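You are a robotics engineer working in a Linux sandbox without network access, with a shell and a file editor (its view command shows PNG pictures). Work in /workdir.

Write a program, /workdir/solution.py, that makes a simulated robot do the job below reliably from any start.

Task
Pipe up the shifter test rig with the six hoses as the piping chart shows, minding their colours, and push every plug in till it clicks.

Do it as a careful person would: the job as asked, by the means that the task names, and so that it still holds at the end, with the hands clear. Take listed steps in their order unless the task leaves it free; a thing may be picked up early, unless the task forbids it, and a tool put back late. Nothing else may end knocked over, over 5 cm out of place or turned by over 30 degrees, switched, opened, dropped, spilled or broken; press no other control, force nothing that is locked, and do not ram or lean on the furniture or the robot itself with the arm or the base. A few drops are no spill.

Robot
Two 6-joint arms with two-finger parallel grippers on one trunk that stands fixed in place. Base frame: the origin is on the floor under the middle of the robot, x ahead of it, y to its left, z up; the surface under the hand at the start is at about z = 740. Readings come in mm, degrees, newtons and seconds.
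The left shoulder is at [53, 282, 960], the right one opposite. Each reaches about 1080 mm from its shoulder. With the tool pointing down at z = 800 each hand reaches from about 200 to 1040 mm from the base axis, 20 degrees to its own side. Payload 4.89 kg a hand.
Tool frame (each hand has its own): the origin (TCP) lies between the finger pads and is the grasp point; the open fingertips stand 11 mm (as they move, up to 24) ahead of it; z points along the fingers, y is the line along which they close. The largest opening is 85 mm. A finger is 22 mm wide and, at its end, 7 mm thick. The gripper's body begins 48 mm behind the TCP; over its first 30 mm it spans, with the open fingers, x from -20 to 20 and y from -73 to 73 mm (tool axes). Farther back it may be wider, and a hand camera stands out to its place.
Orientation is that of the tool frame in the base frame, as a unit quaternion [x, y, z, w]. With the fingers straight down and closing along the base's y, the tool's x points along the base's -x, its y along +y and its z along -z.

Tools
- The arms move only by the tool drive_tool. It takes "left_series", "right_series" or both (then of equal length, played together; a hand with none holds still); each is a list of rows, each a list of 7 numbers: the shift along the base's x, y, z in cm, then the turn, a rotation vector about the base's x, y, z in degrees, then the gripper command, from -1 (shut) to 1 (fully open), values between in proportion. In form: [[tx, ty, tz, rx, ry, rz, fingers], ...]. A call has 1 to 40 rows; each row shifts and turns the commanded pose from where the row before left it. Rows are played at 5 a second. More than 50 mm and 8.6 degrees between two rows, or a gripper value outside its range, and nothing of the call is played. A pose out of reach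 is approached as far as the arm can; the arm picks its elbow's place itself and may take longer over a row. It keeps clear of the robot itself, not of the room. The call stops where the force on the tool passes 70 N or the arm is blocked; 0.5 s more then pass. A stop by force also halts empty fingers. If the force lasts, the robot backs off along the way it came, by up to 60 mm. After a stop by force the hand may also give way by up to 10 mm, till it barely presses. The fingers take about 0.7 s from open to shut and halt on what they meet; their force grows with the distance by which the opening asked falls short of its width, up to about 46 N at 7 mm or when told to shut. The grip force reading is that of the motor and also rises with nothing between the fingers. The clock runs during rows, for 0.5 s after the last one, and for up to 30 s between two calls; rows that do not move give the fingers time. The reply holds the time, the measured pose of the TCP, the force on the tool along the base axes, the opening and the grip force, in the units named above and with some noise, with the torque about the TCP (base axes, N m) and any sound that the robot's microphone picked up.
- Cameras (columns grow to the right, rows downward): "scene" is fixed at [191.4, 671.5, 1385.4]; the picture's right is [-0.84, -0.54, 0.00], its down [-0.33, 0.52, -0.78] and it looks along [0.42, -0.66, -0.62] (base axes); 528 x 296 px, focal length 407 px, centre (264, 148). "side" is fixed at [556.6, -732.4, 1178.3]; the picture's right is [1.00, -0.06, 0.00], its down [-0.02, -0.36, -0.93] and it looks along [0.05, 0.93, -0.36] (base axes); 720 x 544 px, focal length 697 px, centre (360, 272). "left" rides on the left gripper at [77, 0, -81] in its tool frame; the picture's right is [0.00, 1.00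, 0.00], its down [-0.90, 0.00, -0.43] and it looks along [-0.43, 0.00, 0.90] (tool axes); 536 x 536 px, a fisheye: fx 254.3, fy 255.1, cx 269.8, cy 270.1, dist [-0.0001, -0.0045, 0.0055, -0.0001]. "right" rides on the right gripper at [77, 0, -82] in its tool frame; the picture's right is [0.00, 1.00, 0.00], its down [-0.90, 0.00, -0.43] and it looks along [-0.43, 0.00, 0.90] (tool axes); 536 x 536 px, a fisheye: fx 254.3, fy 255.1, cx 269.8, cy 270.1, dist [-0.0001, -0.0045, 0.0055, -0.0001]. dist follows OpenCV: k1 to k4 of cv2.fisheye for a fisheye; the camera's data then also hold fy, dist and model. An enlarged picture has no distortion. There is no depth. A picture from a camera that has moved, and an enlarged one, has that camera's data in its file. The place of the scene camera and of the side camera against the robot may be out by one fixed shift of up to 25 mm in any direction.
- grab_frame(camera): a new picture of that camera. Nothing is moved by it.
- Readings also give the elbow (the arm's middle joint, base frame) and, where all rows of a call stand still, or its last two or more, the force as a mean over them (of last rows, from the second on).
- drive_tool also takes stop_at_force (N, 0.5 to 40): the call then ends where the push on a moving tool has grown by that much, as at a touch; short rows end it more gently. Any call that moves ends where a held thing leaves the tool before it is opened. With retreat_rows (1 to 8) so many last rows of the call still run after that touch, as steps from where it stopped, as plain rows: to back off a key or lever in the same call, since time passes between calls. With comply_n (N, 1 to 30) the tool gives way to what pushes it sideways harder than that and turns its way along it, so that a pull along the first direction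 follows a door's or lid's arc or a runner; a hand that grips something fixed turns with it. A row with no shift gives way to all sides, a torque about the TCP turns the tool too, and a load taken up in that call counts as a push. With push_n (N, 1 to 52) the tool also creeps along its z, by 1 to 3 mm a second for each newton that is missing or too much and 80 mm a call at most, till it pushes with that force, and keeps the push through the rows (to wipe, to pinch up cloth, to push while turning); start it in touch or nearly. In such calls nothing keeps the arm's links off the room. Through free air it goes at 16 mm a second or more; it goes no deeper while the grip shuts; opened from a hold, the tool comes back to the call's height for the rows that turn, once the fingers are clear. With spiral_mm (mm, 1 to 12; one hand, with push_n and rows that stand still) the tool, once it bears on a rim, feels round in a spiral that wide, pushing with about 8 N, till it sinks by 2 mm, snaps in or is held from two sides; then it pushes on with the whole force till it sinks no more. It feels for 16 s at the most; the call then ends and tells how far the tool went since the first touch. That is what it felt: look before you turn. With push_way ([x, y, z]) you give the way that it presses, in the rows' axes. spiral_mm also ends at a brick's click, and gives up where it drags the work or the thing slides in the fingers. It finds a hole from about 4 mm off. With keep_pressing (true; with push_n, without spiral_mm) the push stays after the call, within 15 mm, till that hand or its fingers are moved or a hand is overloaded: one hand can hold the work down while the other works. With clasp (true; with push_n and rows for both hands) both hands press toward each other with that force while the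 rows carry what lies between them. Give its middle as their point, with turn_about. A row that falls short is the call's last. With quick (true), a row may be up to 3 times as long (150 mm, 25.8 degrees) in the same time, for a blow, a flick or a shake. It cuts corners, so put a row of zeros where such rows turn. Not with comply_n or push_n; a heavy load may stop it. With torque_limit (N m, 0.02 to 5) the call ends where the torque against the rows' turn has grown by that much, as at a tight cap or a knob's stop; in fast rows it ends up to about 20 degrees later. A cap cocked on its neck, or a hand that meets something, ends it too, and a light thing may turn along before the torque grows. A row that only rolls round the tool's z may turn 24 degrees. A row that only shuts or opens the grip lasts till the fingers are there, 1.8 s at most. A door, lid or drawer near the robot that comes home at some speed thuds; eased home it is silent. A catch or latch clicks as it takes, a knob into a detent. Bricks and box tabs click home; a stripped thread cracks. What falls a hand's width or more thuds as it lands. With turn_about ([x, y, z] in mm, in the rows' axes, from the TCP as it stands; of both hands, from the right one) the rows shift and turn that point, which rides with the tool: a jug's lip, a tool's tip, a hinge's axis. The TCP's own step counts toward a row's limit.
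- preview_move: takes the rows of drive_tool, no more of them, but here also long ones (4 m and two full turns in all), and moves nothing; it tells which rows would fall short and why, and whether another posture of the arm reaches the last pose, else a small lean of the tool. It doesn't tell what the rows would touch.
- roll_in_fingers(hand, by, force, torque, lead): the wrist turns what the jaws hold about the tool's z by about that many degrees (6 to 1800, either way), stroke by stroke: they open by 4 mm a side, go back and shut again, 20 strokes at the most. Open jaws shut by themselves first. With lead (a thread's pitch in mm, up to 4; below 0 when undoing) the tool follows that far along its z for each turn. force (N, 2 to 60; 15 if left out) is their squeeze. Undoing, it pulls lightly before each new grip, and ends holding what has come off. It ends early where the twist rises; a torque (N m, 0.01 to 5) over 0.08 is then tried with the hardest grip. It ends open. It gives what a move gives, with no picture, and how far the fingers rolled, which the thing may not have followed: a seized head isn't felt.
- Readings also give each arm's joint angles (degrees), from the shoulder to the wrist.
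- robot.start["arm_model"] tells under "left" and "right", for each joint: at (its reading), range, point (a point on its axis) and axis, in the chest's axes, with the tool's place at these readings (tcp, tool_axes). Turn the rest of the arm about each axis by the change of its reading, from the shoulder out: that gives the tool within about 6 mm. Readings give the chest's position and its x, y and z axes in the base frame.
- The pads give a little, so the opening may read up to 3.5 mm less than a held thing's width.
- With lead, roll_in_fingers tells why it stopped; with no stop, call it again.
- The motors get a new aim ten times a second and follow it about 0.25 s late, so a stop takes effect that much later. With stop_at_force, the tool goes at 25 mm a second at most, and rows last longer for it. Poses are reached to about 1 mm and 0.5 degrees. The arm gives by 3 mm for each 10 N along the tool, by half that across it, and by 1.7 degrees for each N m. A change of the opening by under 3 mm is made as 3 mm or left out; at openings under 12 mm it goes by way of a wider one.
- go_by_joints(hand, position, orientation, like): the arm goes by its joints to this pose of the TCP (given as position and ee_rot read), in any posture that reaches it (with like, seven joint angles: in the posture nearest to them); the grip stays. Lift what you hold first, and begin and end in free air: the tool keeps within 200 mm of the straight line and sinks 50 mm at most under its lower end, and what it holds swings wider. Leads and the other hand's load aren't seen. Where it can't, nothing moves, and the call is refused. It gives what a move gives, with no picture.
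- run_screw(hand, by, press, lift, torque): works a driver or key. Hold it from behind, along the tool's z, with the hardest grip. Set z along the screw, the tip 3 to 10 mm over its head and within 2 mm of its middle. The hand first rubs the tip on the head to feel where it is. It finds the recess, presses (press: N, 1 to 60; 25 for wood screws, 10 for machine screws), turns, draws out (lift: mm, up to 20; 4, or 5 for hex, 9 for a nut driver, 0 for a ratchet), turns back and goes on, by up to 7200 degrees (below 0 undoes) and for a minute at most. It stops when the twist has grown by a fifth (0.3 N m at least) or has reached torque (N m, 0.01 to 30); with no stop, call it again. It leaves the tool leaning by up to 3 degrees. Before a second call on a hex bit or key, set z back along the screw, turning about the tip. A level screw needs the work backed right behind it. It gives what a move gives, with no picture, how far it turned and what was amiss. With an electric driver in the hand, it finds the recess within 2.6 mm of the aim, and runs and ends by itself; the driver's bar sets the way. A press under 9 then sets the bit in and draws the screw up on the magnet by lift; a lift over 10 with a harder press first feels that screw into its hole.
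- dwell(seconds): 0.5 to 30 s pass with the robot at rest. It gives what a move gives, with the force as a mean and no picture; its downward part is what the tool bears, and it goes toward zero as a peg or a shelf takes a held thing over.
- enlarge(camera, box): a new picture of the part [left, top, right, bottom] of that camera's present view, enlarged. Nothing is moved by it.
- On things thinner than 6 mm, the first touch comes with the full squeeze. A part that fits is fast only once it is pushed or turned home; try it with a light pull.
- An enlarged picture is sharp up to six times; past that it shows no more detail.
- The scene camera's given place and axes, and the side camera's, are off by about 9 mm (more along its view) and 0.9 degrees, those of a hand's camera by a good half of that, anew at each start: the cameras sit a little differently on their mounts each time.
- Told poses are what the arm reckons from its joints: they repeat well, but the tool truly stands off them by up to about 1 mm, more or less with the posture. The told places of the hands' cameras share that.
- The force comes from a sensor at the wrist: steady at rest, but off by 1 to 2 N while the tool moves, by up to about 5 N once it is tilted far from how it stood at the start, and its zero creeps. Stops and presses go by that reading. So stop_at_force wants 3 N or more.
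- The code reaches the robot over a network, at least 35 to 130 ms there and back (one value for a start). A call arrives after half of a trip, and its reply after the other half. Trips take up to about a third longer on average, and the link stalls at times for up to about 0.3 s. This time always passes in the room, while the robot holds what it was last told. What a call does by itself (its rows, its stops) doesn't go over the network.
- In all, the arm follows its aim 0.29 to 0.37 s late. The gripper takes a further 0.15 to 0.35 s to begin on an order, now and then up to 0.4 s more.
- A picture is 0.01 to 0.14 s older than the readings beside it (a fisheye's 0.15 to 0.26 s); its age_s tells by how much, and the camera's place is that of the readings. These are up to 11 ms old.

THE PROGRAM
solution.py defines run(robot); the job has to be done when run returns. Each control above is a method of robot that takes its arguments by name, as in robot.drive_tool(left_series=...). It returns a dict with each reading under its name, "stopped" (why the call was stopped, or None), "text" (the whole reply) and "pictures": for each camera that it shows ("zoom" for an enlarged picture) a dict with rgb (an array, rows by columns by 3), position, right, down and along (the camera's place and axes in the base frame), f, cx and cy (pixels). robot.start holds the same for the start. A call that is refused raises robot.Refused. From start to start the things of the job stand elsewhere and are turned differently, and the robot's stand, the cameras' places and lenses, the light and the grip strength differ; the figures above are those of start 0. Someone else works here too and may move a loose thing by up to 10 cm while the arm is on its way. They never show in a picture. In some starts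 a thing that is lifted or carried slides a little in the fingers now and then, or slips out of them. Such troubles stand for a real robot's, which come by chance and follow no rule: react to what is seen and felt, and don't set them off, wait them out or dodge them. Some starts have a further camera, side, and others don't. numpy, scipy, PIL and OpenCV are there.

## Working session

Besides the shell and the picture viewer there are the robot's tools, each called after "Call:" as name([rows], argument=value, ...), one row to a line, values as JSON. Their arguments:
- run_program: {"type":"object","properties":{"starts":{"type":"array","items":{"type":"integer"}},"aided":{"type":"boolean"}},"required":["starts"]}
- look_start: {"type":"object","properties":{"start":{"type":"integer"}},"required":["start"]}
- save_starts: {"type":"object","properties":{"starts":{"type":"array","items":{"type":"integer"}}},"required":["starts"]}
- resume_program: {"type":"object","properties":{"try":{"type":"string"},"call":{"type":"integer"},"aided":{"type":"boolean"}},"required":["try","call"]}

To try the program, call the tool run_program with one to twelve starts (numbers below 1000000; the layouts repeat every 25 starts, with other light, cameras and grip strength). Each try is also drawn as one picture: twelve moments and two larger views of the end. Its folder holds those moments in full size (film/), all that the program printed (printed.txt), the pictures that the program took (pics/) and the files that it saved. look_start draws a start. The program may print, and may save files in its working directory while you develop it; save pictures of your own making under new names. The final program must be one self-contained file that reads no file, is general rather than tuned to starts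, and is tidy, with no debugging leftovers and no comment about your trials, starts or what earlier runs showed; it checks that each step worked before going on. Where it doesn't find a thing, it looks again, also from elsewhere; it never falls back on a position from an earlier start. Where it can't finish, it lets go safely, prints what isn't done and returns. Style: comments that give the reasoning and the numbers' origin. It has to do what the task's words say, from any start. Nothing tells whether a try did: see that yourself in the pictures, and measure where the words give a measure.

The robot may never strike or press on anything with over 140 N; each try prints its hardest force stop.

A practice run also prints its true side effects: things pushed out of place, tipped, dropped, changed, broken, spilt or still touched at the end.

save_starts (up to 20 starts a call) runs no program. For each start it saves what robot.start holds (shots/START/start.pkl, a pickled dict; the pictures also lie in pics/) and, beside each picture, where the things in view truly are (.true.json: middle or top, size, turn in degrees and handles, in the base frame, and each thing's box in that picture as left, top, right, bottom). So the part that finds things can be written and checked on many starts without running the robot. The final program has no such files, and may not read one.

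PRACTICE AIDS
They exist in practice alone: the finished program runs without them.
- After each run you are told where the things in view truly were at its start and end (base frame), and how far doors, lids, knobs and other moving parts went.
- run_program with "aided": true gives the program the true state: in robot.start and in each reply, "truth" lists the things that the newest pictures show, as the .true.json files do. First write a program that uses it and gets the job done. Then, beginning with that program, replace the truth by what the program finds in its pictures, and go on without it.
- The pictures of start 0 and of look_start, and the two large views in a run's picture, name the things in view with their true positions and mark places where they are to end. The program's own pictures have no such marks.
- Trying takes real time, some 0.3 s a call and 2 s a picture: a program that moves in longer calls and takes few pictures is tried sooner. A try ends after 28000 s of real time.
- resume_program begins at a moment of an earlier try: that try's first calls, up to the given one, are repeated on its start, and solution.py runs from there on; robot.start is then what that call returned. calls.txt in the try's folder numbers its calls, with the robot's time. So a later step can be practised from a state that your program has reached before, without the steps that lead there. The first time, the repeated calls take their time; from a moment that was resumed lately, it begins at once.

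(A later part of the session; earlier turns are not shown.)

View /workdir/v/a.png

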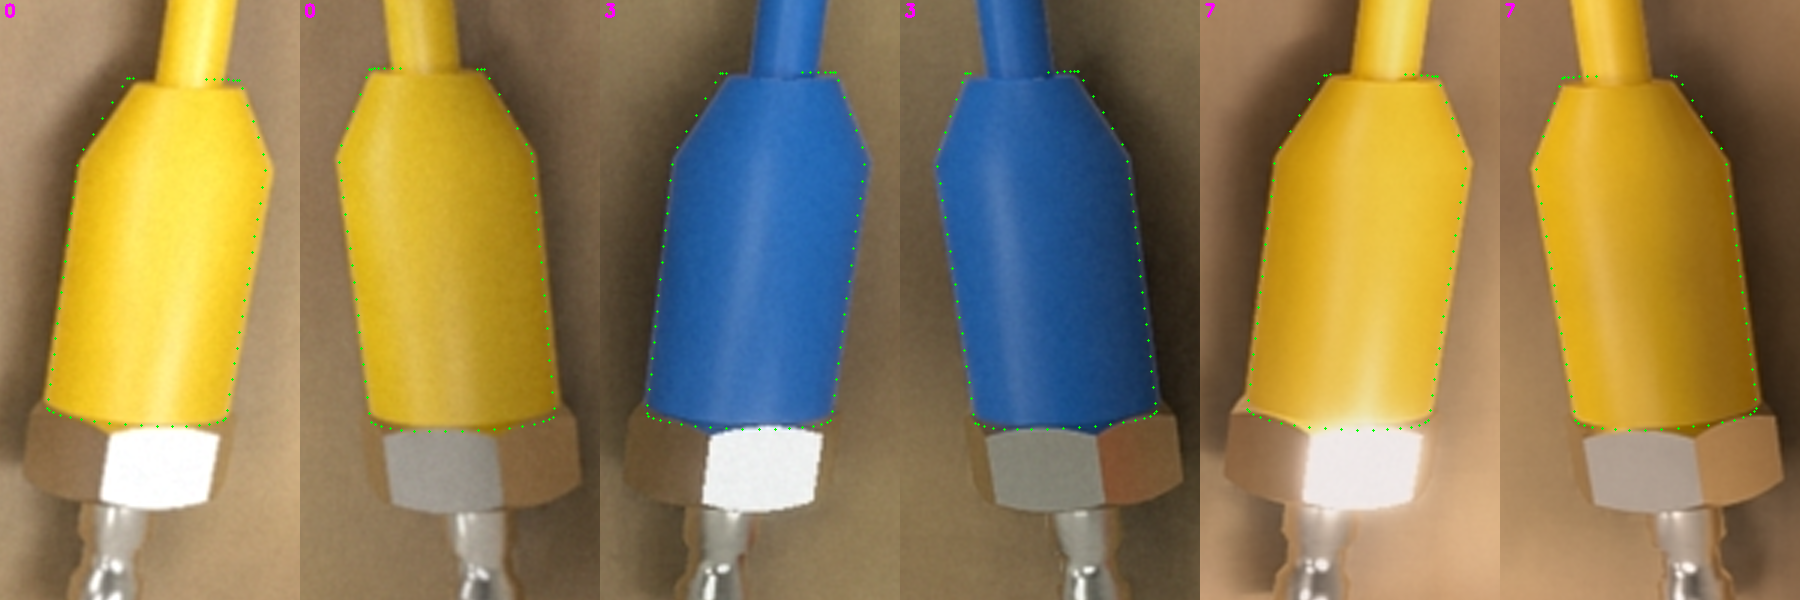

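```bash
cd /workdir; ls; ls src runs; cat src/a_base.py
```

```text
camstat.py
core.py
geo.py
mont.py
pics
pr.sh
runs
shots
showlog.py
solution.py
src
start0
stats.py
t1.py
t2.py
t3.py
t4.py
t5.py
t6.py
t7.py
v
xlib.py
runs:
002_start1
004_start0
005_start0
006_start0
007_start0
008_start0
008_start12
008_start14
008_start15
008_start19
008_start23

src:
a_base.py
b_rig.py
c_hose.py
x_collect.py
"""Pipe up the shifter test rig: six hoses, twelve push-in plugs.

Lengths are in mm, angles in degrees and forces in N, in the robot's base frame unless said otherwise.
"""
import cv2
import numpy as np
from scipy import ndimage
from scipy.optimize import least_squares
from scipy.spatial.transform import Rotation

UP = np.array([0.0, 0.0, 1.0])
TABLE_GUESS = 740.0            # from the robot's description; each hand then feels for the true height

# The rig, measured in enlarged pictures. A port is named by its offset from the rig's middle (to the left is +).
PORTS = {"gate cylinder IN": 256, "gate cylinder OUT": 196, "gate valve A": 146, "gate valve P": 106,
         "gate valve B": 66, "air block X": 21, "air block Y": -21, "gear valve A": -66, "gear valve P": -106,
         "gear valve B": -146, "gear cylinder OUT": -196, "gear cylinder IN": -256}
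PORT_HEIGHT = 44.0             # of the bores' axes over the table
BORE_RADIUS = 3.5
PLATE_FRONT = 11.0             # the base plate begins this far behind the ports' faces

# A plug, along its axis from the end where the hose enters: a coloured taper and barrel, a hex nut, a nipple.
TAPER, BARREL_END, NUT_END, PLUG_LENGTH = 6.0, 26.0, 33.0, 45.0
REAR_RADIUS, BARREL_RADIUS = 4.2, 7.1
PLUG_REST = 7.4                # height of the axis of a plug that lies on the table
HOSE_RADIUS, HOSE_LENGTH = 2.25, 300.0

# The gripper, from the robot's description.
PAD_WIDTH, FINGER_THICKNESS, FINGER_REACH, FULL_GAP = 22.0, 7.0, 24.0, 85.0
TOOL_DOWN = Rotation.from_matrix([[-1, 0, 0], [0, 1, 0], [0, 0, -1]])


def unit(v):
    return v / np.linalg.norm(v, axis=-1, keepdims=True)


def heading(yaw, rise=0.0):
    """The unit vector that points yaw degrees left of straight ahead and rise degrees upward."""
    yaw, rise = np.radians(yaw), np.radians(rise)
    return np.array([np.cos(yaw) * np.cos(rise), np.sin(yaw) * np.cos(rise), np.sin(rise)])


def wrap(angle):
    return (angle + 180.0) % 360.0 - 180.0


def tool_turn(yaw=0.0, lean=0.0):
    """Fingers down and closing across the heading yaw; lean swings their tips forward along that heading."""
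    return Rotation.from_euler("ZY", [yaw, -lean], degrees=True) * TOOL_DOWN


def ramp(x, low, high):
    """0 at low, 1 at high, linear between."""
    return np.clip((x - low) / (high - low), 0.0, 1.0)


class View:
    """A picture with its camera. mount is the camera's error: a turn (radians) and a shift, in its own axes."""

    def __init__(self, picture, mount=None):
        self.picture = picture
        self.rgb = picture["rgb"]
        self.axes = np.array([picture["right"], picture["down"], picture["along"]], float)
        self.position = np.array(picture["position"], float)
        if mount is not None:
            self.position = self.position + mount[3:] @ self.axes
            self.axes = Rotation.from_rotvec(mount[:3]).as_matrix().T @ self.axes
        self.focal = np.array([picture["f"], picture.get("fy", picture["f"])], float)
        self.centre = np.array([picture["cx"], picture["cy"]], float)
        self.fisheye = picture.get("model") == "fisheye"

    def _stretch(self, angle):
        return np.polyval(np.r_[self.picture["dist"][::-1], 1.0], angle * angle)

    def project(self, points):
        local = (np.asarray(points, float) - self.position) @ self.axes.T
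        if self.fisheye:
            radius = np.hypot(local[..., 0], local[..., 1]) + 1e-9
            angle = np.arctan2(radius, local[..., 2])
            scale = angle * self._stretch(angle) / radius
        else:
            scale = 1.0 / np.maximum(local[..., 2], 1e-3)
        return local[..., :2] * scale[..., None] * self.focal + self.centre

    def rays(self, pixels):
        flat = (np.asarray(pixels, float) - self.centre) / self.focal
        depth = np.ones(flat.shape[:-1])
        if self.fisheye:
            radius = np.linalg.norm(flat, axis=-1) + 1e-9
            angle = radius / self._stretch(radius / self._stretch(radius))
            flat, depth = flat * (np.sin(angle) / radius)[..., None], np.cos(angle)
        return unit(np.concatenate([flat, depth[..., None]], axis=-1)) @ self.axes

    def on_plane(self, pixels, point, normal=UP):
        rays = self.rays(pixels)
        return self.position + rays * (((point - self.position) @ normal) / (rays @ normal))[..., None]

    def shows(self, points, margin=0.0):
        pixels = self.project(points)
        inside = np.all((pixels >= margin) & (pixels <= np.array(self.rgb.shape[1::-1]) - 1 - margin), axis=-1)
        if self.fisheye:       # its corners are black beyond about 290 px
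            inside &= np.linalg.norm(pixels - self.centre, axis=-1) < 280 - margin
        return inside

    def sample(self, image, points):
        """The values of an image of this view at points in the room, 0 outside it."""
        return sample(image, self.project(points))


def sample(image, pixels):
    """Bilinear samples of an image at an array of (column, row) positions of any shape, 0 outside it."""
    flat = np.asarray(pixels, np.float32).reshape(-1, 2)
    count = len(flat)
    flat = np.concatenate([flat, np.zeros((-count % 1024, 2), np.float32)]).reshape(-1, 1024, 2)
    values = cv2.remap(image, flat, None, cv2.INTER_LINEAR, borderMode=cv2.BORDER_CONSTANT)
    return values.reshape(-1, *image.shape[2:])[:count].reshape(*np.shape(pixels)[:-1], *image.shape[2:])


def grid(origin, first, second, a, b):
    """Points origin + a * first + b * second; a runs along the columns, b along the rows."""
    return origin + np.asarray(a)[None, :, None] * first + np.asarray(b)[:, None, None] * second


def log_colours(rgb):
    """Brightness, red against green and blue against green, as logarithms: light and colour cast only add to them."""
    red, green, blue = np.moveaxis(np.log(cv2.GaussianBlur(rgb.astype(np.float32), (0, 0), 0.7) + 6.0), -1, 0)
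    return np.stack([(red + green) / 2, red - green, blue - green], axis=-1)


def table_colour(colours):
    """The log colour of the wood: the commonest one among the pixels that are neither black nor grey or blue."""
    pixels = colours[::3, ::3].reshape(-1, 3)
    pixels = pixels[(pixels[:, 0] > np.log(50)) & (pixels[:, 2] - pixels[:, 1] < -0.12)]
    if len(pixels) < 50:
        return np.array([np.log(170), 0.22, -0.42], np.float32)
    middle = np.median(pixels, axis=0)
    for _ in range(3):
        near = np.linalg.norm(pixels[:, 1:] - middle[1:], axis=1)
        middle = np.median(pixels[near <= max(0.15, np.percentile(near, 10))], axis=0)
    return middle


class Hand:
    """One arm with its gripper and camera. It keeps the commanded pose, since rows are steps from that."""

    def __init__(self, robot, side):
        self.robot, self.side = robot, side
        self.sign = 1 if side == "left" else -1
        self.mount = np.zeros(6)
        self.table = TABLE_GUESS
        self.wood = table_colour(log_colours(robot.start["pictures"][side]["rgb"]))
        self.rig = None
        self.opening = FULL_GAP
        self.heard = ""
        self._read(robot.start)
        self.aim, self.aim_turn = self.position, self.turn
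        self._note_camera(robot.start["pictures"][side])

    def _read(self, reply):
        self.position = np.array(reply[self.side + "_position"], float)
        self.turn = Rotation.from_quat(reply[self.side + "_ee_rot"])
        self.force = np.array(reply.get(self.side + "_mean force", reply[self.side + "_contact_force"]), float)
        self.gap = reply[self.side + "_finger_gap"]
        self.stopped = reply["stopped"]
        self.heard = str(reply.get("heard", ""))

    def _note_camera(self, picture):
        """Keep the fisheye's data and its told place in the tool's frame, to foresee what it will show."""
        view = View(picture)
        self.lens = picture
        self.camera_offset = self.turn.inv().apply(view.position - self.position)
        self.camera_axes = self.turn.inv().apply(view.axes)

    def view_from(self, position, turn):
        right, down, along = turn.apply(self.camera_axes)
        place = position + turn.apply(self.camera_offset)
        return View(dict(self.lens, position=place, right=right, down=down, along=along), self.mount)

    def drive(self, rows, **options):
        """Play rows of (shift in mm, turn in degrees) at the present opening."""
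        fingers = 2.0 * self.opening / FULL_GAP - 1.0
        for first in range(0, len(rows), 40):
            part = rows[first:first + 40]
            series = [[*map(float, np.divide(shift, 10.0)), *map(float, turn), float(fingers)] for shift, turn in part]
            self._read(self.robot.drive_tool(**{self.side + "_series": series}, **options))
            if self.stopped or "push_n" in options:
                self.aim, self.aim_turn = self.position, self.turn
                return
            for shift, turn in part:
                self.aim = self.aim + shift
                self.aim_turn = Rotation.from_rotvec(turn, degrees=True) * self.aim_turn

    def follow(self, poses, step=40.0, rest=2, **options):
        """Go along straight lines through (position, turn) poses; rest rows let the lagging arm come to a stand."""
        rows, position, turn = [], self.aim, self.aim_turn
        for next_position, next_turn in poses:
            next_turn = turn if next_turn is None else next_turn
            shift, swing = np.asarray(next_position, float) - position, (next_turn * turn.inv()).as_rotvec(degrees=True)
            count = int(np.ceil(max(np.linalg.norm(shift) / step, np.linalg.norm(swing) / 8.0, 1e-3)))
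            rows += [(shift / count, swing / count)] * count
            position, turn = position + shift, next_turn
        self.drive(rows + [(np.zeros(3), np.zeros(3))] * rest, **options)

    def go(self, position, turn=None, **options):
        self.follow([(position, turn)], **options)

    def shift(self, offset, **options):
        self.go(self.aim + offset, **options)

    def set_opening(self, opening):
        self.opening = opening
        self.drive([(np.zeros(3), np.zeros(3))] * 2)

    def look(self):
        return View(self.robot.grab_frame(camera=self.side)["pictures"][self.side], self.mount)

    def look_at(self, points, margin=8.0):
        """An enlarged picture that just holds these points; boxes under 90 px (six times) would show no more."""
        pixels = self.view_from(self.position, self.turn).project(np.reshape(points, (-1, 3)))
        low, high = pixels.min(axis=0), pixels.max(axis=0)
        size = self.lens["rgb"].shape[0]
        half = np.clip((high - low).max() / 2 + margin, 45.0, 190.0)
        middle = np.clip((low + high) / 2, half, size - half)
        box = [int(round(v)) for v in (*(middle - half), *(middle + half))]
        return View(self.robot.enlarge(camera=self.side, box=box)["pictures"]["zoom"], self.mount)
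```

```bash
cd /workdir; cat src/b_rig.py
```

```text
class Rig:
    """The rig's place: the middle of the row of port faces, and the heading along which plugs go in."""

    def __init__(self, middle, yaw):
        self.middle, self.yaw = np.array(middle, float), yaw
        self.inward, self.left = heading(yaw), heading(yaw + 90)

    def port(self, offset):
        return self.middle + offset * self.left

    def local(self, points):
        """(depth behind the ports' faces, offset to the left) of points in the room."""
        return (np.asarray(points) - self.middle) @ np.array([self.inward, self.left]).T


def find_rig(views, table):
    """The rig's rough place and a score from 0 to 1, by how well a sparse colour model of it fits the views."""
    def patch(depths, offsets, heights):
        offsets = np.concatenate([offsets, np.negative(offsets)])
        return np.array([(d, o, h) for d in depths for o in offsets for h in heights], float)

    # (kind of surface, points as depth, offset and height over the table)
    model = [(0, patch([-4], np.arange(20, 300, 40), [0])),                # wood in front of the plate
             (0, patch([20, 40], [314], [0])),                             # and beyond its ends
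             (1, patch([15], np.arange(30, 300, 32), [6])),                # the dark blue plate
             (1, patch([17], [0, 30], [25, 35])),                          # the air block
             (2, patch([28, 55], [186, 226, 266], [68])),                  # the cylinders' white tops
             (3, patch([17], [56, 86, 126, 156], [36, 50]))]               # the valves' dark faces
    kinds = []
    for view in views:
        colours = log_colours(view.rgb)
        light, red, blue = np.moveaxis(colours - table_colour(colours), -1, 0)
        cool = blue - red
        surfaces = [ramp(abs(cool), 0.3, 0.15) * ramp(light, -0.9, -0.6), ramp(cool, 0.7, 1.1) * ramp(light, -0.3, -0.6),
                    ramp(cool, 0.2, 0.4) * ramp(light, -0.15, 0.05), ramp(light, -0.3, -0.55) * ramp(cool, 1.1, 0.8)]
        kinds.append([cv2.GaussianBlur(s.astype(np.float32), (0, 0), 1.0) for s in surfaces])

    def best_of(xs, ys, yaws):
        places = grid(table * UP, heading(0), heading(90), xs, ys).reshape(-1, 1, 3)
        results = []
        for yaw in yaws:
            frame = np.array([heading(yaw), heading(yaw + 90), UP])
            score = sum(np.mean([view.sample(maps[kind], places + points @ frame) for view, maps in zip(views, kinds)],
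                                axis=(0, 2)) for kind, points in model) / len(model)
            results.append((score.max(), *places[score.argmax(), 0, :2], yaw))
        return max(results)

    score, x, y, yaw = best_of(np.arange(600, 1000, 8.0), np.arange(-240, 280, 12.0), np.arange(-21, 22, 3.0))
    score, x, y, yaw = best_of(x + np.arange(-12, 13, 2.0), y + np.arange(-18, 19, 3.0), yaw + np.arange(-3, 3.1, 0.5))
    return Rig([x, y, table + PORT_HEIGHT], yaw), score


def bore_spots(view, rig, low, high, reach):
    """Rows of (offset, height over the row of ports, contrast) of what looks like a dark bore in a bright ring.

    The picture is rectified onto the plane of the ports' faces, from offset low to high and reach beyond. The
    ring has to be bright in every quarter, which the black sleeve under a port's rim is not.
    """
    step = 0.25
    across, upward = np.meshgrid(*[np.arange(-6.0, 6.01, step)] * 2)
    radius, quarter = np.hypot(across, upward), np.floor(np.arctan2(upward, across) / (np.pi / 2) + 0.5) % 4
    offsets, heights = np.arange(low - reach - 7, high + reach + 7, step), np.arange(-reach - 7, reach + 7, step)
    face = view.sample(view.rgb, grid(rig.middle, rig.left, UP, offsets, heights)).max(axis=-1)
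    face = np.log(face.astype(np.float32) + 15.0)

    def mean_over(area):
        return cv2.filter2D(face, -1, (area / area.sum()).astype(np.float32))

    ring = (radius > BORE_RADIUS + 0.2) & (radius < 5.6)
    quarters = np.array([mean_over(ring & (quarter == k)) for k in range(4)])
    bore = mean_over(radius < BORE_RADIUS - 0.1)
    contrast, weakest = quarters.mean(axis=0) - bore, quarters.min(axis=0) - bore
    rows, columns = np.nonzero((contrast == ndimage.maximum_filter(contrast, 13)) & (weakest > 0.08) & (contrast > 0.25))
    return np.column_stack([offsets[columns], heights[rows], (contrast + weakest)[rows, columns] / 2])


def find_bores(view, rig, reach):
    """[(port's offset, pixel)] of the bores in a view, each within reach of its expected place.

    Two spots taken for two ports fix a shift, scale and slope; the pairing that puts most ports on spots wins.
    """
    offsets = np.array([o for o in PORTS.values() if view.shows(rig.port(o), -20.0)
                        and unit(rig.port(o) - view.position) @ rig.inward > 0.35], float)
    if len(offsets) < 3:
        return []
    spots = bore_spots(view, rig, offsets.min(), offsets.max(), reach)
    spots = spots[np.argsort(-spots[:, 2])[:40]]
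    places = spots[:, 0] + 1j * spots[:, 1]
    pairs = [(o, p) for o in offsets for p in places if abs(p - o) < reach]
    best, found = 0.0, []
    for first, first_place in pairs:
        for second, second_place in pairs:
            factor = (second_place - first_place) / (second - first) if second > first + 60 else 0.0
            if abs(factor - 1) > 0.12:
                continue
            miss = abs((first_place + (offsets - first) * factor)[:, None] - places)
            nearest, hit = miss.argmin(axis=1), miss.min(axis=1) < 2.0
            score = np.minimum(spots[nearest[hit], 2], 0.7).sum()
            if hit.sum() >= 3 and score > best:
                best, found = score, list(zip(offsets[hit], spots[nearest[hit]]))
    return [(offset, view.project(rig.port(spot[0]) + spot[1] * UP)) for offset, spot in found]


def fit_rig_and_mount(sightings, rig, mount):
    """Adjust the rig's place and the camera's mount to [(picture, [(offset, pixel)])]; the ports' height is known.

    Returns both and the median miss in mm.
    """
    def unpack(values):
        return Rig([values[0], values[1], rig.middle[2]], values[2]), values[3:]

    def misses(values):
        new_rig, new_mount = unpack(values)
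        parts = []
        for picture, bores in sightings:
            view = View(picture, new_mount)
            points = np.array([new_rig.port(offset) for offset, _ in bores])
            to_mm = np.linalg.norm(points - view.position, axis=1)[:, None] / view.focal
            parts.append(((view.project(points) - [pixel for _, pixel in bores]) * to_mm).ravel())
        return np.concatenate(parts)

    def cost(values):          # the mount is good to about 0.6 degrees and 7 mm, a sighting to about 0.3 mm
        return np.r_[misses(values) / 0.3, values[3:6] / np.radians(0.6), values[6:] / 7.0]

    start = np.r_[rig.middle[:2], rig.yaw, mount]
    values = least_squares(cost, start, loss="soft_l1", x_scale=[1, 1, 0.2, 0.003, 0.003, 0.003, 1, 1, 1]).x
    return *unpack(values), np.median(np.linalg.norm(misses(values).reshape(-1, 2), axis=1))
```

```bash
cd /workdir; cat src/c_hose.py; cat src/x_collect.py
```

```text
COLOURS = ("red", "yellow", "blue")


def hose_colours(rgb, wood):
    """For each pixel, how surely (0 to 1) it is red, yellow and blue hose, judged against the wood's colour.

    Against the wood, red is about +1.0 in red-green, yellow -1.2 in blue-green, and blue 1.7 in their difference,
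    where white and steel reach 0.7. Each ramp lies about halfway; near-black pixels have no usable colour.
    """
    colours = log_colours(rgb)
    red, blue = colours[..., 1] - wood[1], colours[..., 2] - wood[2]
    lit = ramp(cv2.GaussianBlur(rgb, (0, 0), 1.0).max(axis=-1).astype(np.float32), 22.0, 40.0)
    maps = [ramp(red, 0.3, 0.6), ramp(-blue - 1.3 * np.maximum(red, -0.1), 0.22, 0.55), ramp(blue - red, 0.85, 1.25)]
    return (np.stack(maps, axis=-1) * lit[..., None]).astype(np.float32)


class Plug:
    """A plug: its colour, the point where the hose enters it, and the heading of its nipple."""

    def __init__(self, colour, rear, yaw, rise=0.0):
        self.colour, self.rear, self.yaw, self.rise = colour, np.array(rear, float), wrap(yaw), rise
        self.axis, self.side = heading(yaw, rise), heading(yaw + 90)
        self.frame = np.array([self.axis, self.side, np.cross(self.axis, self.side)])
        self.middle = self.point(BARREL_END / 2)

    def point(self, along):
        return self.rear + np.multiply.outer(along, self.axis)

    def values(self):
        return np.r_[self.middle, self.yaw, self.rise]

    def with_values(self, values):
        return Plug(self.colour, values[:3] - BARREL_END / 2 * heading(*values[3:]), *values[3:])

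    def moved(self, old_pose, new_pose):
        """Where it is after the hand that holds it went from one (position, turn) to another."""
        swing = new_pose[1] * old_pose[1].inv()
        axis = swing.apply(self.axis)
        return Plug(self.colour, new_pose[0] + swing.apply(self.rear - old_pose[0]),
                    np.degrees(np.arctan2(axis[1], axis[0])), np.degrees(np.arcsin(axis[2])))

    def outline(self, view):
        """Points along the coloured part's outline, in the plug's own frame, and the outward normals in the picture."""
        turns = np.linspace(0, 2 * np.pi, 36, endpoint=False)
        rings = np.concatenate([np.column_stack([np.full(36, along), radius * np.cos(turns), radius * np.sin(turns)])
                                for along, radius in ((0, REAR_RADIUS), (TAPER, BARREL_RADIUS), (BARREL_END, BARREL_RADIUS))])
        pixels = view.project(self.rear + rings @ self.frame)
        hull = cv2.convexHull(pixels.astype(np.float32), returnPoints=False).ravel()
        points, normals = [], []
        for a, b in zip(hull, np.roll(hull, -1)):
            count = max(1, int(np.linalg.norm(rings[b] - rings[a]) / 1.2))
            normal = unit((pixels[b] - pixels[a])[::-1] * [1, -1])
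            normal = normal * np.sign(normal @ (pixels[a] - pixels.mean(axis=0)))
            points += [rings[a] + (rings[b] - rings[a]) * (k + 0.5) / count for k in range(count)]
            normals += [normal] * count
        points, normals = np.array(points), np.array(normals)
        free = (points[:, 0] > 0.5) | (abs(points[:, 1]) > HOSE_RADIUS + 0.7)       # the hose hides the rest
        return points[free], normals[free]


def fit_plug(plug, sights, spread, first_reach=6.0):
    """Fit a plug's coloured outline to the colour edges in [(view, hose colour maps)].

    spread is how far (x, y, z, yaw, rise) may be expected to differ from the plug given. Returns the fitted plug
    and the share of the outline that lies on an edge in the worst view.
    """
    own = COLOURS.index(plug.colour)
    prior = values = plug.values()
    for reach in (first_reach, first_reach, 3.0, 2.0, 1.2, 1.0):
        steps, width = np.arange(-reach - 1, reach + 1.01, 0.125), 8
        now, matches = plug.with_values(values), []
        for view, maps in sights:
            points, normals = now.outline(view)
            scale = np.linalg.norm(view.project(now.middle + view.axes[0]) - view.project(now.middle))
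            pixels = view.project(now.rear + points @ now.frame)
            profiles = sample(maps, pixels[:, None] + normals[:, None] * steps[:, None] * scale)
            mine, other = profiles[..., own], np.delete(profiles, own, axis=-1).max(axis=-1)
            sums = np.cumsum(mine, axis=1)
            drop = (2 * sums[:, width:-width] - sums[:, :-2 * width] - sums[:, 2 * width:]) / width
            where = steps[width:-width] + 0.0625
            best = (drop * (1 - 0.3 * (where / reach) ** 2)).argmax(axis=1)
            rows = np.arange(len(best))
            # An edge against another hose may be that hose's edge, so it is left out.
            hidden = other[rows, best + width + 5] > 0.5
            good = (drop[rows, best] > 0.4) & ~hidden
            edges = pixels + normals * where[best, None] * scale
            matches.append((view, points[good], normals[good] / scale, edges[good], max((~hidden).sum(), len(best) / 2)))

        def misses(trial):
            moved = plug.with_values(trial)
            return [((view.project(moved.rear + points @ moved.frame) - edges) * normals).sum(axis=1)
                    for view, points, normals, edges, _ in matches]

        def cost(trial):       # neighbouring edge points err together, so each counts for little
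            edge = np.concatenate(misses(trial)) / (0.15 * reach + 0.1)
            return np.r_[edge / np.sqrt(1 + abs(edge)), (trial - prior) / spread]

        values = least_squares(cost, values, max_nfev=8).x
    share = min((abs(miss) < 0.6).sum() / match[4] for miss, match in zip(misses(values), matches))
    return plug.with_values(values), share


def plug_templates():
    """For headings 10 degrees apart, at 1 mm a pixel: the areas inside a plug, on its hose, on its nut and beside it."""
    x, y = np.meshgrid(np.arange(-26.0, 27), np.arange(-26.0, 27))
    for yaw in range(-180, 180, 10):
        c, s = heading(yaw)[:2]
        along, across = x * c + y * s + BARREL_END / 2, abs(y * c - x * s)
        radius = np.interp(along, [0, TAPER], [REAR_RADIUS, BARREL_RADIUS])
        areas = [(along > 1) & (along < BARREL_END - 1.5) & (across < radius - 1.2),
                 (along > -11) & (along < -2) & (across < 1.6),
                 (along > BARREL_END + 2) & (along < NUT_END + 2) & (across < 5),
                 (along > -7) & (along < BARREL_END) & (abs(across - np.where(along < -1, 3.5, radius) - 3) < 1.3)]
        yield yaw, [(area / area.sum()).astype(np.float32) for area in areas]


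PLUG_TEMPLATES = list(plug_templates())


class TableMap:
    """One picture laid onto the level at which plugs lie, at 1 mm a pixel, with x along the columns."""

    def __init__(self, view, hand, low, high):
        self.view, self.level = view, hand.table + PLUG_REST
        self.origin = np.array([low[0], low[1], self.level])
        self.points = grid(self.origin, heading(0), heading(90), np.arange(high[0] - low[0]), np.arange(high[1] - low[1]))
        self.colours = view.sample(hose_colours(view.rgb, hand.wood), self.points)
        depth, offset = np.moveaxis(hand.rig.local(self.points), -1, 0)
        self.colours[depth > PLATE_FRONT + 20] = 0                                   # the chart has all three colours
        self.colours[(depth > PLATE_FRONT - 3) & (abs(offset) < 310), 2] = 0         # and the plate is blue

    def pixel(self, points):
        """Where points of any height appear in the map."""
        rays = np.asarray(points, float) - self.view.position
        level = self.view.position + rays * ((self.level - self.view.position[2]) / rays[..., 2:])
        return (level - self.origin)[..., :2]

    def find_plugs(self, colour):
        """Thick patches of a colour with a hose at one end and none at the other, the clearest first."""
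        own = np.ascontiguousarray(self.colours[..., COLOURS.index(colour)])
        covered = np.maximum(own, 0.75 * self.colours.max(axis=-1))                  # another hose may lie across it
        thick = cv2.blur(covered, (9, 9)) * (cv2.blur(own, (11, 11)) > 0.4)
        labels, _ = ndimage.label(ndimage.binary_dilation(thick > 0.78, iterations=4))
        found = []
        for box in ndimage.find_objects(labels):
            box = tuple(slice(max(s.start - 26, 0), s.stop + 26) for s in box)
            scores = []
            for _, (inside, hose, nut, beside) in PLUG_TEMPLATES:
                fill = cv2.filter2D(covered[box], -1, inside, borderType=cv2.BORDER_CONSTANT)
                rest = cv2.filter2D(own[box], -1, 0.3 * (inside + hose) - 0.5 * nut - 0.4 * beside, borderType=cv2.BORDER_CONSTANT)
                scores.append(np.where(fill > 0.8, 0.4 * fill + rest, 0.0))
            best, which = np.max(scores, axis=0), np.argmax(scores, axis=0)
            for row, column in zip(*np.nonzero((best == ndimage.maximum_filter(best, 13)) & (best > 0.55))):
                found.append((best[row, column], self.points[box][row, column], PLUG_TEMPLATES[which[row, column]][0]))
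        plugs = []
        for score, middle, yaw in sorted(found, key=lambda f: -f[0]):
            if all(np.linalg.norm(middle - p.middle) > 12 for p in plugs):
                plugs.append(Plug(colour, middle - BARREL_END / 2 * heading(yaw), yaw))
                plugs[-1].score = score
        return plugs

    def trace(self, plug, others):
        """Follow a plug's hose to one of the other plugs: (that plug, the hose's points), or (None, what was followed).

        A beam of paths advances 4 mm a step. Bends cost, so a path keeps straight on where hoses cross.
        """
        own = self.colours[..., COLOURS.index(plug.colour)]
        ridge = cv2.GaussianBlur(np.maximum(own, 0.6 * self.colours.max(axis=-1)), (0, 0), 1.3)
        start, behind = self.pixel(plug.point(np.array([0.0, -5.0])))
        ends = [self.pixel(p.point(np.array([0.0, 5.0]))) for p in others]
        paths = start + np.linspace(-3, 3, 7)[:, None, None] * plug.side[:2]
        angles, costs = np.full(7, np.arctan2(*(behind - start)[::-1])), np.zeros(7)
        bends, best, sure = np.radians([-24, -15, -8, -3, 0, 3, 8, 15, 24]), (np.inf, None, None), paths[3]
        for count in range(1, 100):
            new_angles = (angles[:, None] + bends).ravel()
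            parent = np.repeat(np.arange(len(angles)), len(bends))
            tips = paths[parent, -1] + 4.0 * np.column_stack([np.cos(new_angles), np.sin(new_angles)])
            new_costs = costs[parent] + 0.85 - np.minimum(sample(ridge, tips), 0.85) + np.tile(2.0 * bends ** 2, len(angles))
            order = np.argsort(new_costs)
            cells = np.column_stack([tips / 2.0, new_angles / 0.15]).round()[order]
            keep = order[np.sort(np.unique(cells, axis=0, return_index=True)[1])[:250]]
            paths = np.concatenate([paths[parent[keep]], tips[keep, None]], axis=1)
            angles, costs = new_angles[keep], new_costs[keep]
            if costs[0] < 0.5 + 0.12 * count:
                sure = paths[0]
            for other, (rear, ahead) in zip(others, ends):
                there = (np.linalg.norm(paths[:, -1] - rear, axis=1) < 5) & (np.cos(angles - np.arctan2(*(ahead - rear)[::-1])) > 0.7)
                if there.any() and count * 4 > 0.7 * HOSE_LENGTH:
                    cost = costs[there].min() + (abs(count * 4 - HOSE_LENGTH) / 25) ** 2
                    if cost < min(best[0], 20.0):
                        best = (cost, other, paths[there][0])
        path = sure if best[1] is None else best[2]
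        return best[1], self.origin + np.column_stack([path, np.zeros(len(path))])

import pickle, time
def run(robot):
    hands={s:Hand(robot,s) for s in('left','right')}
    rig0,score=find_rig([View(robot.start['pictures'][s]) for s in hands],TABLE_GUESS)
    out={'truth':robot.start.get('truth')}
    def park(h): h.go([480,h.sign*400,1020],tool_turn(),rest=0)
    park(hands['right'])
    for s,h in hands.items():
        rig=rig0; o=out[s]={}
        h.opening=0
        spot=np.array([rig.middle[0]-370,h.sign*200,h.table+FINGER_REACH+15])
        h.follow([(spot+[0,0,150],tool_turn()),(spot,None)])
        h.shift(-30*UP,step=2,rest=0,stop_at_force=4)
        h.drive([(np.zeros(3),np.zeros(3))]*2)
        print(s,'touch',h.position,h.force)
        h.table=h.position[2]-FINGER_REACH; rig=Rig([*rig.middle[:2],h.table+PORT_HEIGHT],rig.yaw)
        h.shift(100*UP,rest=0); h.opening=FULL_GAP
        sight=[]; mount=np.zeros(6)
        for i,(u,yaw,lean,back,up) in enumerate([(110,0,25,110,140),(110,35,22,70,100),(110,-35,22,70,100),(190,0,15,50,75),(60,0,15,50,75)]):
            u*=h.sign
            h.go(rig.port(u)-back*heading(rig.yaw+yaw)+up*UP,tool_turn(rig.yaw+yaw,lean),rest=3)
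            w=130 if i<3 else 95
            v=h.look_at([rig.port(u-w),rig.port(u+w)])
            b=find_bores(v,rig,16 if i<3 else 6); sight.append((v.picture,b))
            rig,h.mount,miss=fit_rig_and_mount(sight,rig,h.mount)
            print(s,i,len(b),np.round(rig.middle,1),round(rig.yaw,2),np.round(np.degrees(h.mount[:3]),2),np.round(h.mount[3:],1),round(miss,2),np.round(h.position-h.aim,1))
        o.update(sight=sight,mount=h.mount,rig=(rig.middle,rig.yaw),table=h.table)
        c=rig.port(h.sign*160)-150*rig.inward; c[2]=h.table
        h.go(c+77*rig.inward+200*UP,tool_turn(rig.yaw),rest=2)
        o['fish']=h.look().picture
        o['tiles']=[h.look_at(grid(c+a*80*rig.inward+b*120*rig.left,rig.inward,rig.left,[-80,80],[-120,120]),margin=3).picture for a in(-1,1) for b in(-1,1)]
        o['plugs']=[]
        T=robot.start['truth']; T=T['things'] if isinstance(T,dict) else T
        P=[t for t in T if 'plug' in t['name'] and (t['centre'][1]-rig.middle[1])*h.sign>0]
        P=sorted(P,key=lambda t:-abs(t['tilt']-91)+np.random.rand())[:2]+[t for t in P if 'yellow' in t['name']][:1]
        for t in P:
            yaw=t['yaw']+90; yaw=yaw if abs(yaw)<90 else 0; c=np.array(t['centre'])-9*heading(yaw); V=[]
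            for side in(-1,1):
                h.go(c+50*heading(yaw)+side*60*heading(yaw+90)+95*UP,tool_turn(yaw),rest=2)
                V.append(h.look_at(grid(c,heading(yaw),heading(yaw+90),[-45,45],[-40,40])).picture)
            o['plugs'].append((t,V))
        h.shift(80*UP,rest=0); park(h)
    pickle.dump(out,open('data.pkl','wb'))
```

```bash
cd /workdir; cat t7.py; cat t6.py; cat xlib.py; cat mont.py; cat pr.sh; cat showlog.py; nproc; free -g
```

```text
from mont import *
import core
from core import *
S=[]
for s in (0,14,19,23,12,15):
    D=pickle.load(open(f'v/data{s}.pkl','rb'))
    for h in('left','right'):
        d=D[h]; wood=table_colour(log_colours(d['fish']['rgb']))
        for T,pics in d['plugs'][1:]:
            if T['tilt']!=91: continue
            yaw=T['yaw']+90; p=Plug(T['name'].split()[0],np.array(T['centre'])-22.5*heading(yaw),yaw,1)
            S.append((p,[(View(q,d['mount']),hose_colours(q['rgb'],wood)) for q in pics],d['table']))
def ev(v,show=False):
    core.REAR_RADIUS,core.TAPER,core.BARREL_RADIUS,core.BARREL_END=v
    R=[(fit_plug(p,V,np.array([10,10,8,20,10.]),3.0),t) for p,V,t in S]
    print(v,'rise',np.round([np.mean([r[0][0].rise for r in R]),np.std([r[0][0].rise for r in R])],2),'z',np.round([np.mean([r[0][0].middle[2]-r[1] for r in R]),np.std([r[0][0].middle[2]-r[1] for r in R])],2),'share',round(np.mean([r[0][1] for r in R]),3))
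    return R
for v in [(4.2,6,7.1,26),(4.2,6,7.4,26),(4.2,6,7.4,26.5),(3.9,6,7.3,26),(4.5,6,7.3,26),(4.2,5,7.3,26),(4.2,7,7.3,26)]: R=ev(v)
R=ev((4.2,6,7.1,26)); ims=[]
for k in (0,3,7):
  for j in (0,1):
    f=R[k][0][0]; v=S[k][1][j][0]; im=cv2.resize(v.rgb,None,fx=3,fy=3,interpolation=cv2.INTER_CUBIC)
    pts,n=f.outline(v)
    for q in v.project(f.rear+pts@f.frame)*3+1: cv2.circle(im,(int(q[0]),int(q[1])),1,(0,255,0),-1)
    c=(v.project(f.point(17.))*3).astype(int); ims.append((k,im[c[1]-300:c[1]+300,c[0]-150:c[0]+150]))
save('v/a.png',sheet(ims,6,300,600))
from mont import *
from core import *
import time, types
def drawmap(M,plugs,paths=()):
    im=M.view.sample(M.view.rgb,M.points).copy()
    for p in paths: cv2.polylines(im,[np.round(M.pixel(p)).astype(np.int32)],False,(255,255,255),1)
    for p in plugs:
        a,b=np.round(M.pixel(p.point(np.array([0,45.])))).astype(int); cv2.line(im,tuple(map(int,a)),tuple(map(int,b)),(0,0,0),1); cv2.circle(im,tuple(map(int,a)),2,(0,255,0),-1)
    return np.ascontiguousarray(im.transpose(1,0,2)[::-1,::-1])
if __name__=='__main__':
  ims=[]
  for s in (0,14,19,23,12,15):
    D=pickle.load(open(f'v/data{s}.pkl','rb')); st=load(s)
    for h in('left','right'):
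        d=D[h]; sg=1 if h=='left' else -1
        hand=types.SimpleNamespace(table=d['table'],rig=Rig(*d['rig']),wood=table_colour(log_colours(d['fish']['rgb'])))
        v=View(d['fish'],d['mount']); c=v.position; t=time.time()
        M=TableMap(v,hand,np.round(c[:2]-[200,270]),np.round(c[:2]+[190,270]))
        P=[];paths=[];L=[]
        for col in COLOURS:
            p=M.find_plugs(col); P+=p
            for a in p:
                o,path=M.trace(a,[b for b in p if b is not a]); paths.append(path); L.append(len(path)*4 if o else -len(path)*4)
        print(s,h,[round(float(p.score),2) for p in P],L,round(time.time()-t,1))
        if s in (19,12,15): ims.append((s,drawmap(M,P,paths)))
        for T,pics in d['plugs']:
            near=min([p for p in P if p.colour in T['name']],key=lambda p:np.linalg.norm(p.point(22.5)-T['centre']))
            t=time.time()
            f,share=fit_plug(near,[(View(p,d['mount']),hose_colours(p['rgb'],hand.wood)) for p in pics],np.array([10,10,8,20,10.]))
            print('   ',T['name'][0],np.round(near.point(22.5)-T['centre'],1),np.round(f.point(22.5)-T['centre'],1),round(wrap(f.yaw-T['yaw']-90),1),round(f.rise,1),T['tilt']-90,round(f.middle[2]-hand.table,1),round(share,2),round(time.time()-t,2))
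  save('v/a.png',sheet(ims,3,540,390))
import numpy as np, pickle, time
from scipy.spatial.transform import Rotation as Rot
DOWN=np.array([[-1,0,0],[0,1,0],[0,0,-1.]])
def ori(yaw=0,pitch=0):
    return (Rot.from_euler('z',yaw,degrees=True)*Rot.from_euler('y',pitch,degrees=True)).as_matrix()@DOWN
class X:
    def __init__(s,robot):
        s.robot=robot; s.r=robot.start; s.log=[]; s.g={'left':1,'right':1}
    def show(s,h,tag):
        r=s.r
        print(tag,r['clock'],h,r[h+'_position'],np.round((Rot.from_quat(r[h+'_ee_rot'])*Rot.from_matrix(DOWN).inv()).as_rotvec(degrees=True),1),'F',r[h+'_contact_force'],'T',r[h+'_torque'],'gap',r[h+'_finger_gap'],r[h+'_grasp_force'],r['stopped'],
          {k:v for k,v in r.items() if not k.startswith(('left_','right_','chest')) and k not in('text','clock','stopped','pictures','truth','arm_model')})
    def rows(s,h,rows,**k):
        s.r=s.robot.drive_tool(**{h+'_series':[[float(x) for x in a] for a in rows]},**k)
        s.show(h,'rows %s'%k)
        return s.r
    def move(s,h,p,R,gap=None,step=40,still=1,**k):
        if gap is not None: s.g[h]=gap/42.5-1
        g=s.g[h]; r=s.r
        p0=np.array(r[h+'_position']);R0=Rot.from_quat(r[h+'_ee_rot'])
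        d=np.array(p)-p0; rv=(Rot.from_matrix(R)*R0.inv()).as_rotvec(degrees=True)
        n=int(max(1,np.ceil(np.linalg.norm(d)/step),np.ceil(np.linalg.norm(rv)/8)))
        return s.rows(h,[[*(d/n/10),*(rv/n),g]]*n+[[0,0,0,0,0,0,g]]*still,**k)
    def grip(s,h,gap):
        s.g[h]=gap/42.5-1
        return s.rows(h,[[0,0,0,0,0,0,s.g[h]]]*2)
    def snap(s,h,box=None):
        r=s.robot.grab_frame(camera=h) if box is None else s.robot.enlarge(camera=h,box=box)
        p=list(r['pictures'].values())[0]; p['state']={k:v for k,v in s.r.items() if k!='pictures'}; p['truth']=r.get('truth')
        s.log.append(p); pickle.dump(s.log,open('log.pkl','wb'))
        return p
import pickle, cv2, numpy as np, sys
def load(s): return pickle.load(open(f'shots/{s}/start.pkl','rb'))
def sheet(ims, cols, w, h):
    rows=(len(ims)+cols-1)//cols
    out=np.zeros((rows*h,cols*w,3),np.uint8)
    for i,(t,im) in enumerate(ims):
        s=min(w/im.shape[1],h/im.shape[0])
        im=cv2.resize(im,None,fx=s,fy=s,interpolation=cv2.INTER_AREA if s<1 else cv2.INTER_CUBIC)
        im=np.ascontiguousarray(im)
        cv2.putText(im,str(t),(4,16),0,0.55,(255,0,255),2)
        out[(i//cols)*h:(i//cols)*h+im.shape[0],(i%cols)*w:(i%cols)*w+im.shape[1]]=im
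    return out
def save(n,im): cv2.imwrite(n,im[...,::-1])
if __name__=='__main__':
    D={s:load(s) for s in range(25)}
    for s,d in D.items():
        print(s,d['left_position'],d['right_position'],d['chest position'],{c:(p['rgb'].shape[:2],round(p['f'])) for c,p in d['pictures'].items()})
    save('v/scene.png',sheet([(s,d['pictures']['scene']['rgb']) for s,d in D.items()],4,480,280))
    save('v/side.png',sheet([(s,d['pictures']['side']['rgb']) for s,d in D.items() if 'side' in d['pictures']],4,480,360))
cat $(ls -d /workdir/runs/* | tail -1)/printed.txt | sed -e 's/{"\(left\|right\) joints allow[^]]*]//'
from mont import *
import glob
run=sorted(glob.glob('runs/*'))[-1] if len(sys.argv)<2 or sys.argv[1]=='-' else glob.glob('runs/'+sys.argv[1]+'*')[0]
L=pickle.load(open(run+'/log.pkl','rb'))
idx=[int(a) for a in sys.argv[2].split(',')] if len(sys.argv)>2 else range(len(L))
save('v/a.png',sheet([(i,L[i]['rgb']) for i in idx],min(3,len(idx)),536,536))
2
               total        used        free      shared  buff/cache   available
Mem:               3           0           3           0           0           3
Swap:              0           0           0
```

View /workdir/start0/pics/000_side.png

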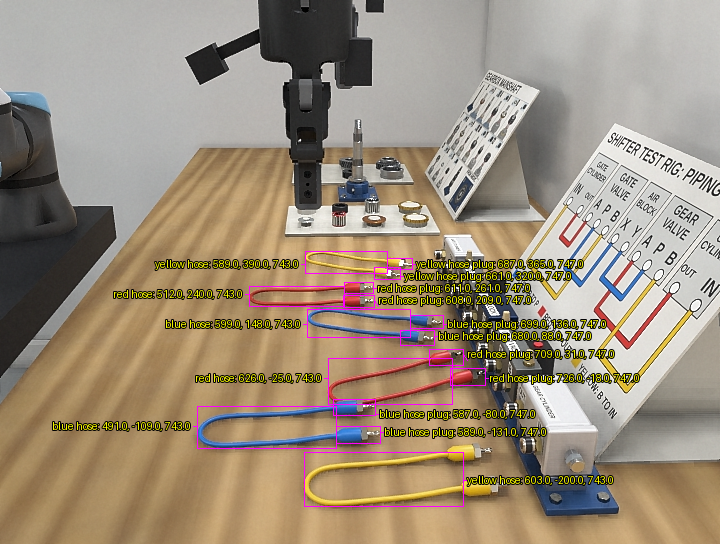

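```bash
cd /workdir; cat src/a_base.py src/b_rig.py src/c_hose.py > core.py; sed -i 's/^for v in \[.*\]: R=ev(v)/for v in [(3.8,6,7.25,25.5),(3.8,6.5,7.25,25.5),(3.6,6.5,7.25,25.5),(3.6,7,7.25,26),(3.5,7,7.25,25.5),(3.8,7.5,7.25,26)]: R=ev(v)/; s/^R=ev((4.2,6,7.1,26))/R=ev((3.7,7,7.25,25.7))/' t7.py; time python3 t7.py
```

```text
(3.8, 6, 7.25, 25.5) rise [1.09 0.75] z [6.4  0.39] share 0.939
(3.8, 6.5, 7.25, 25.5) rise [0.61 0.66] z [6.44 0.39] share 0.942
(3.6, 6.5, 7.25, 25.5) rise [0.21 0.67] z [6.47 0.39] share 0.95
(3.6, 7, 7.25, 26) rise [1.18 0.62] z [6.39 0.41] share 0.903
(3.5, 7, 7.25, 25.5) rise [-0.11  0.62] z [6.5  0.39] share 0.936
(3.8, 7.5, 7.25, 26) rise [1.68 0.7 ] z [6.36 0.41] share 0.885
(3.7, 7, 7.25, 25.7) rise [0.89 0.63] z [6.43 0.4 ] share 0.925
real	0m7.442s
user	0m7.326s
sys	0m0.307s
```

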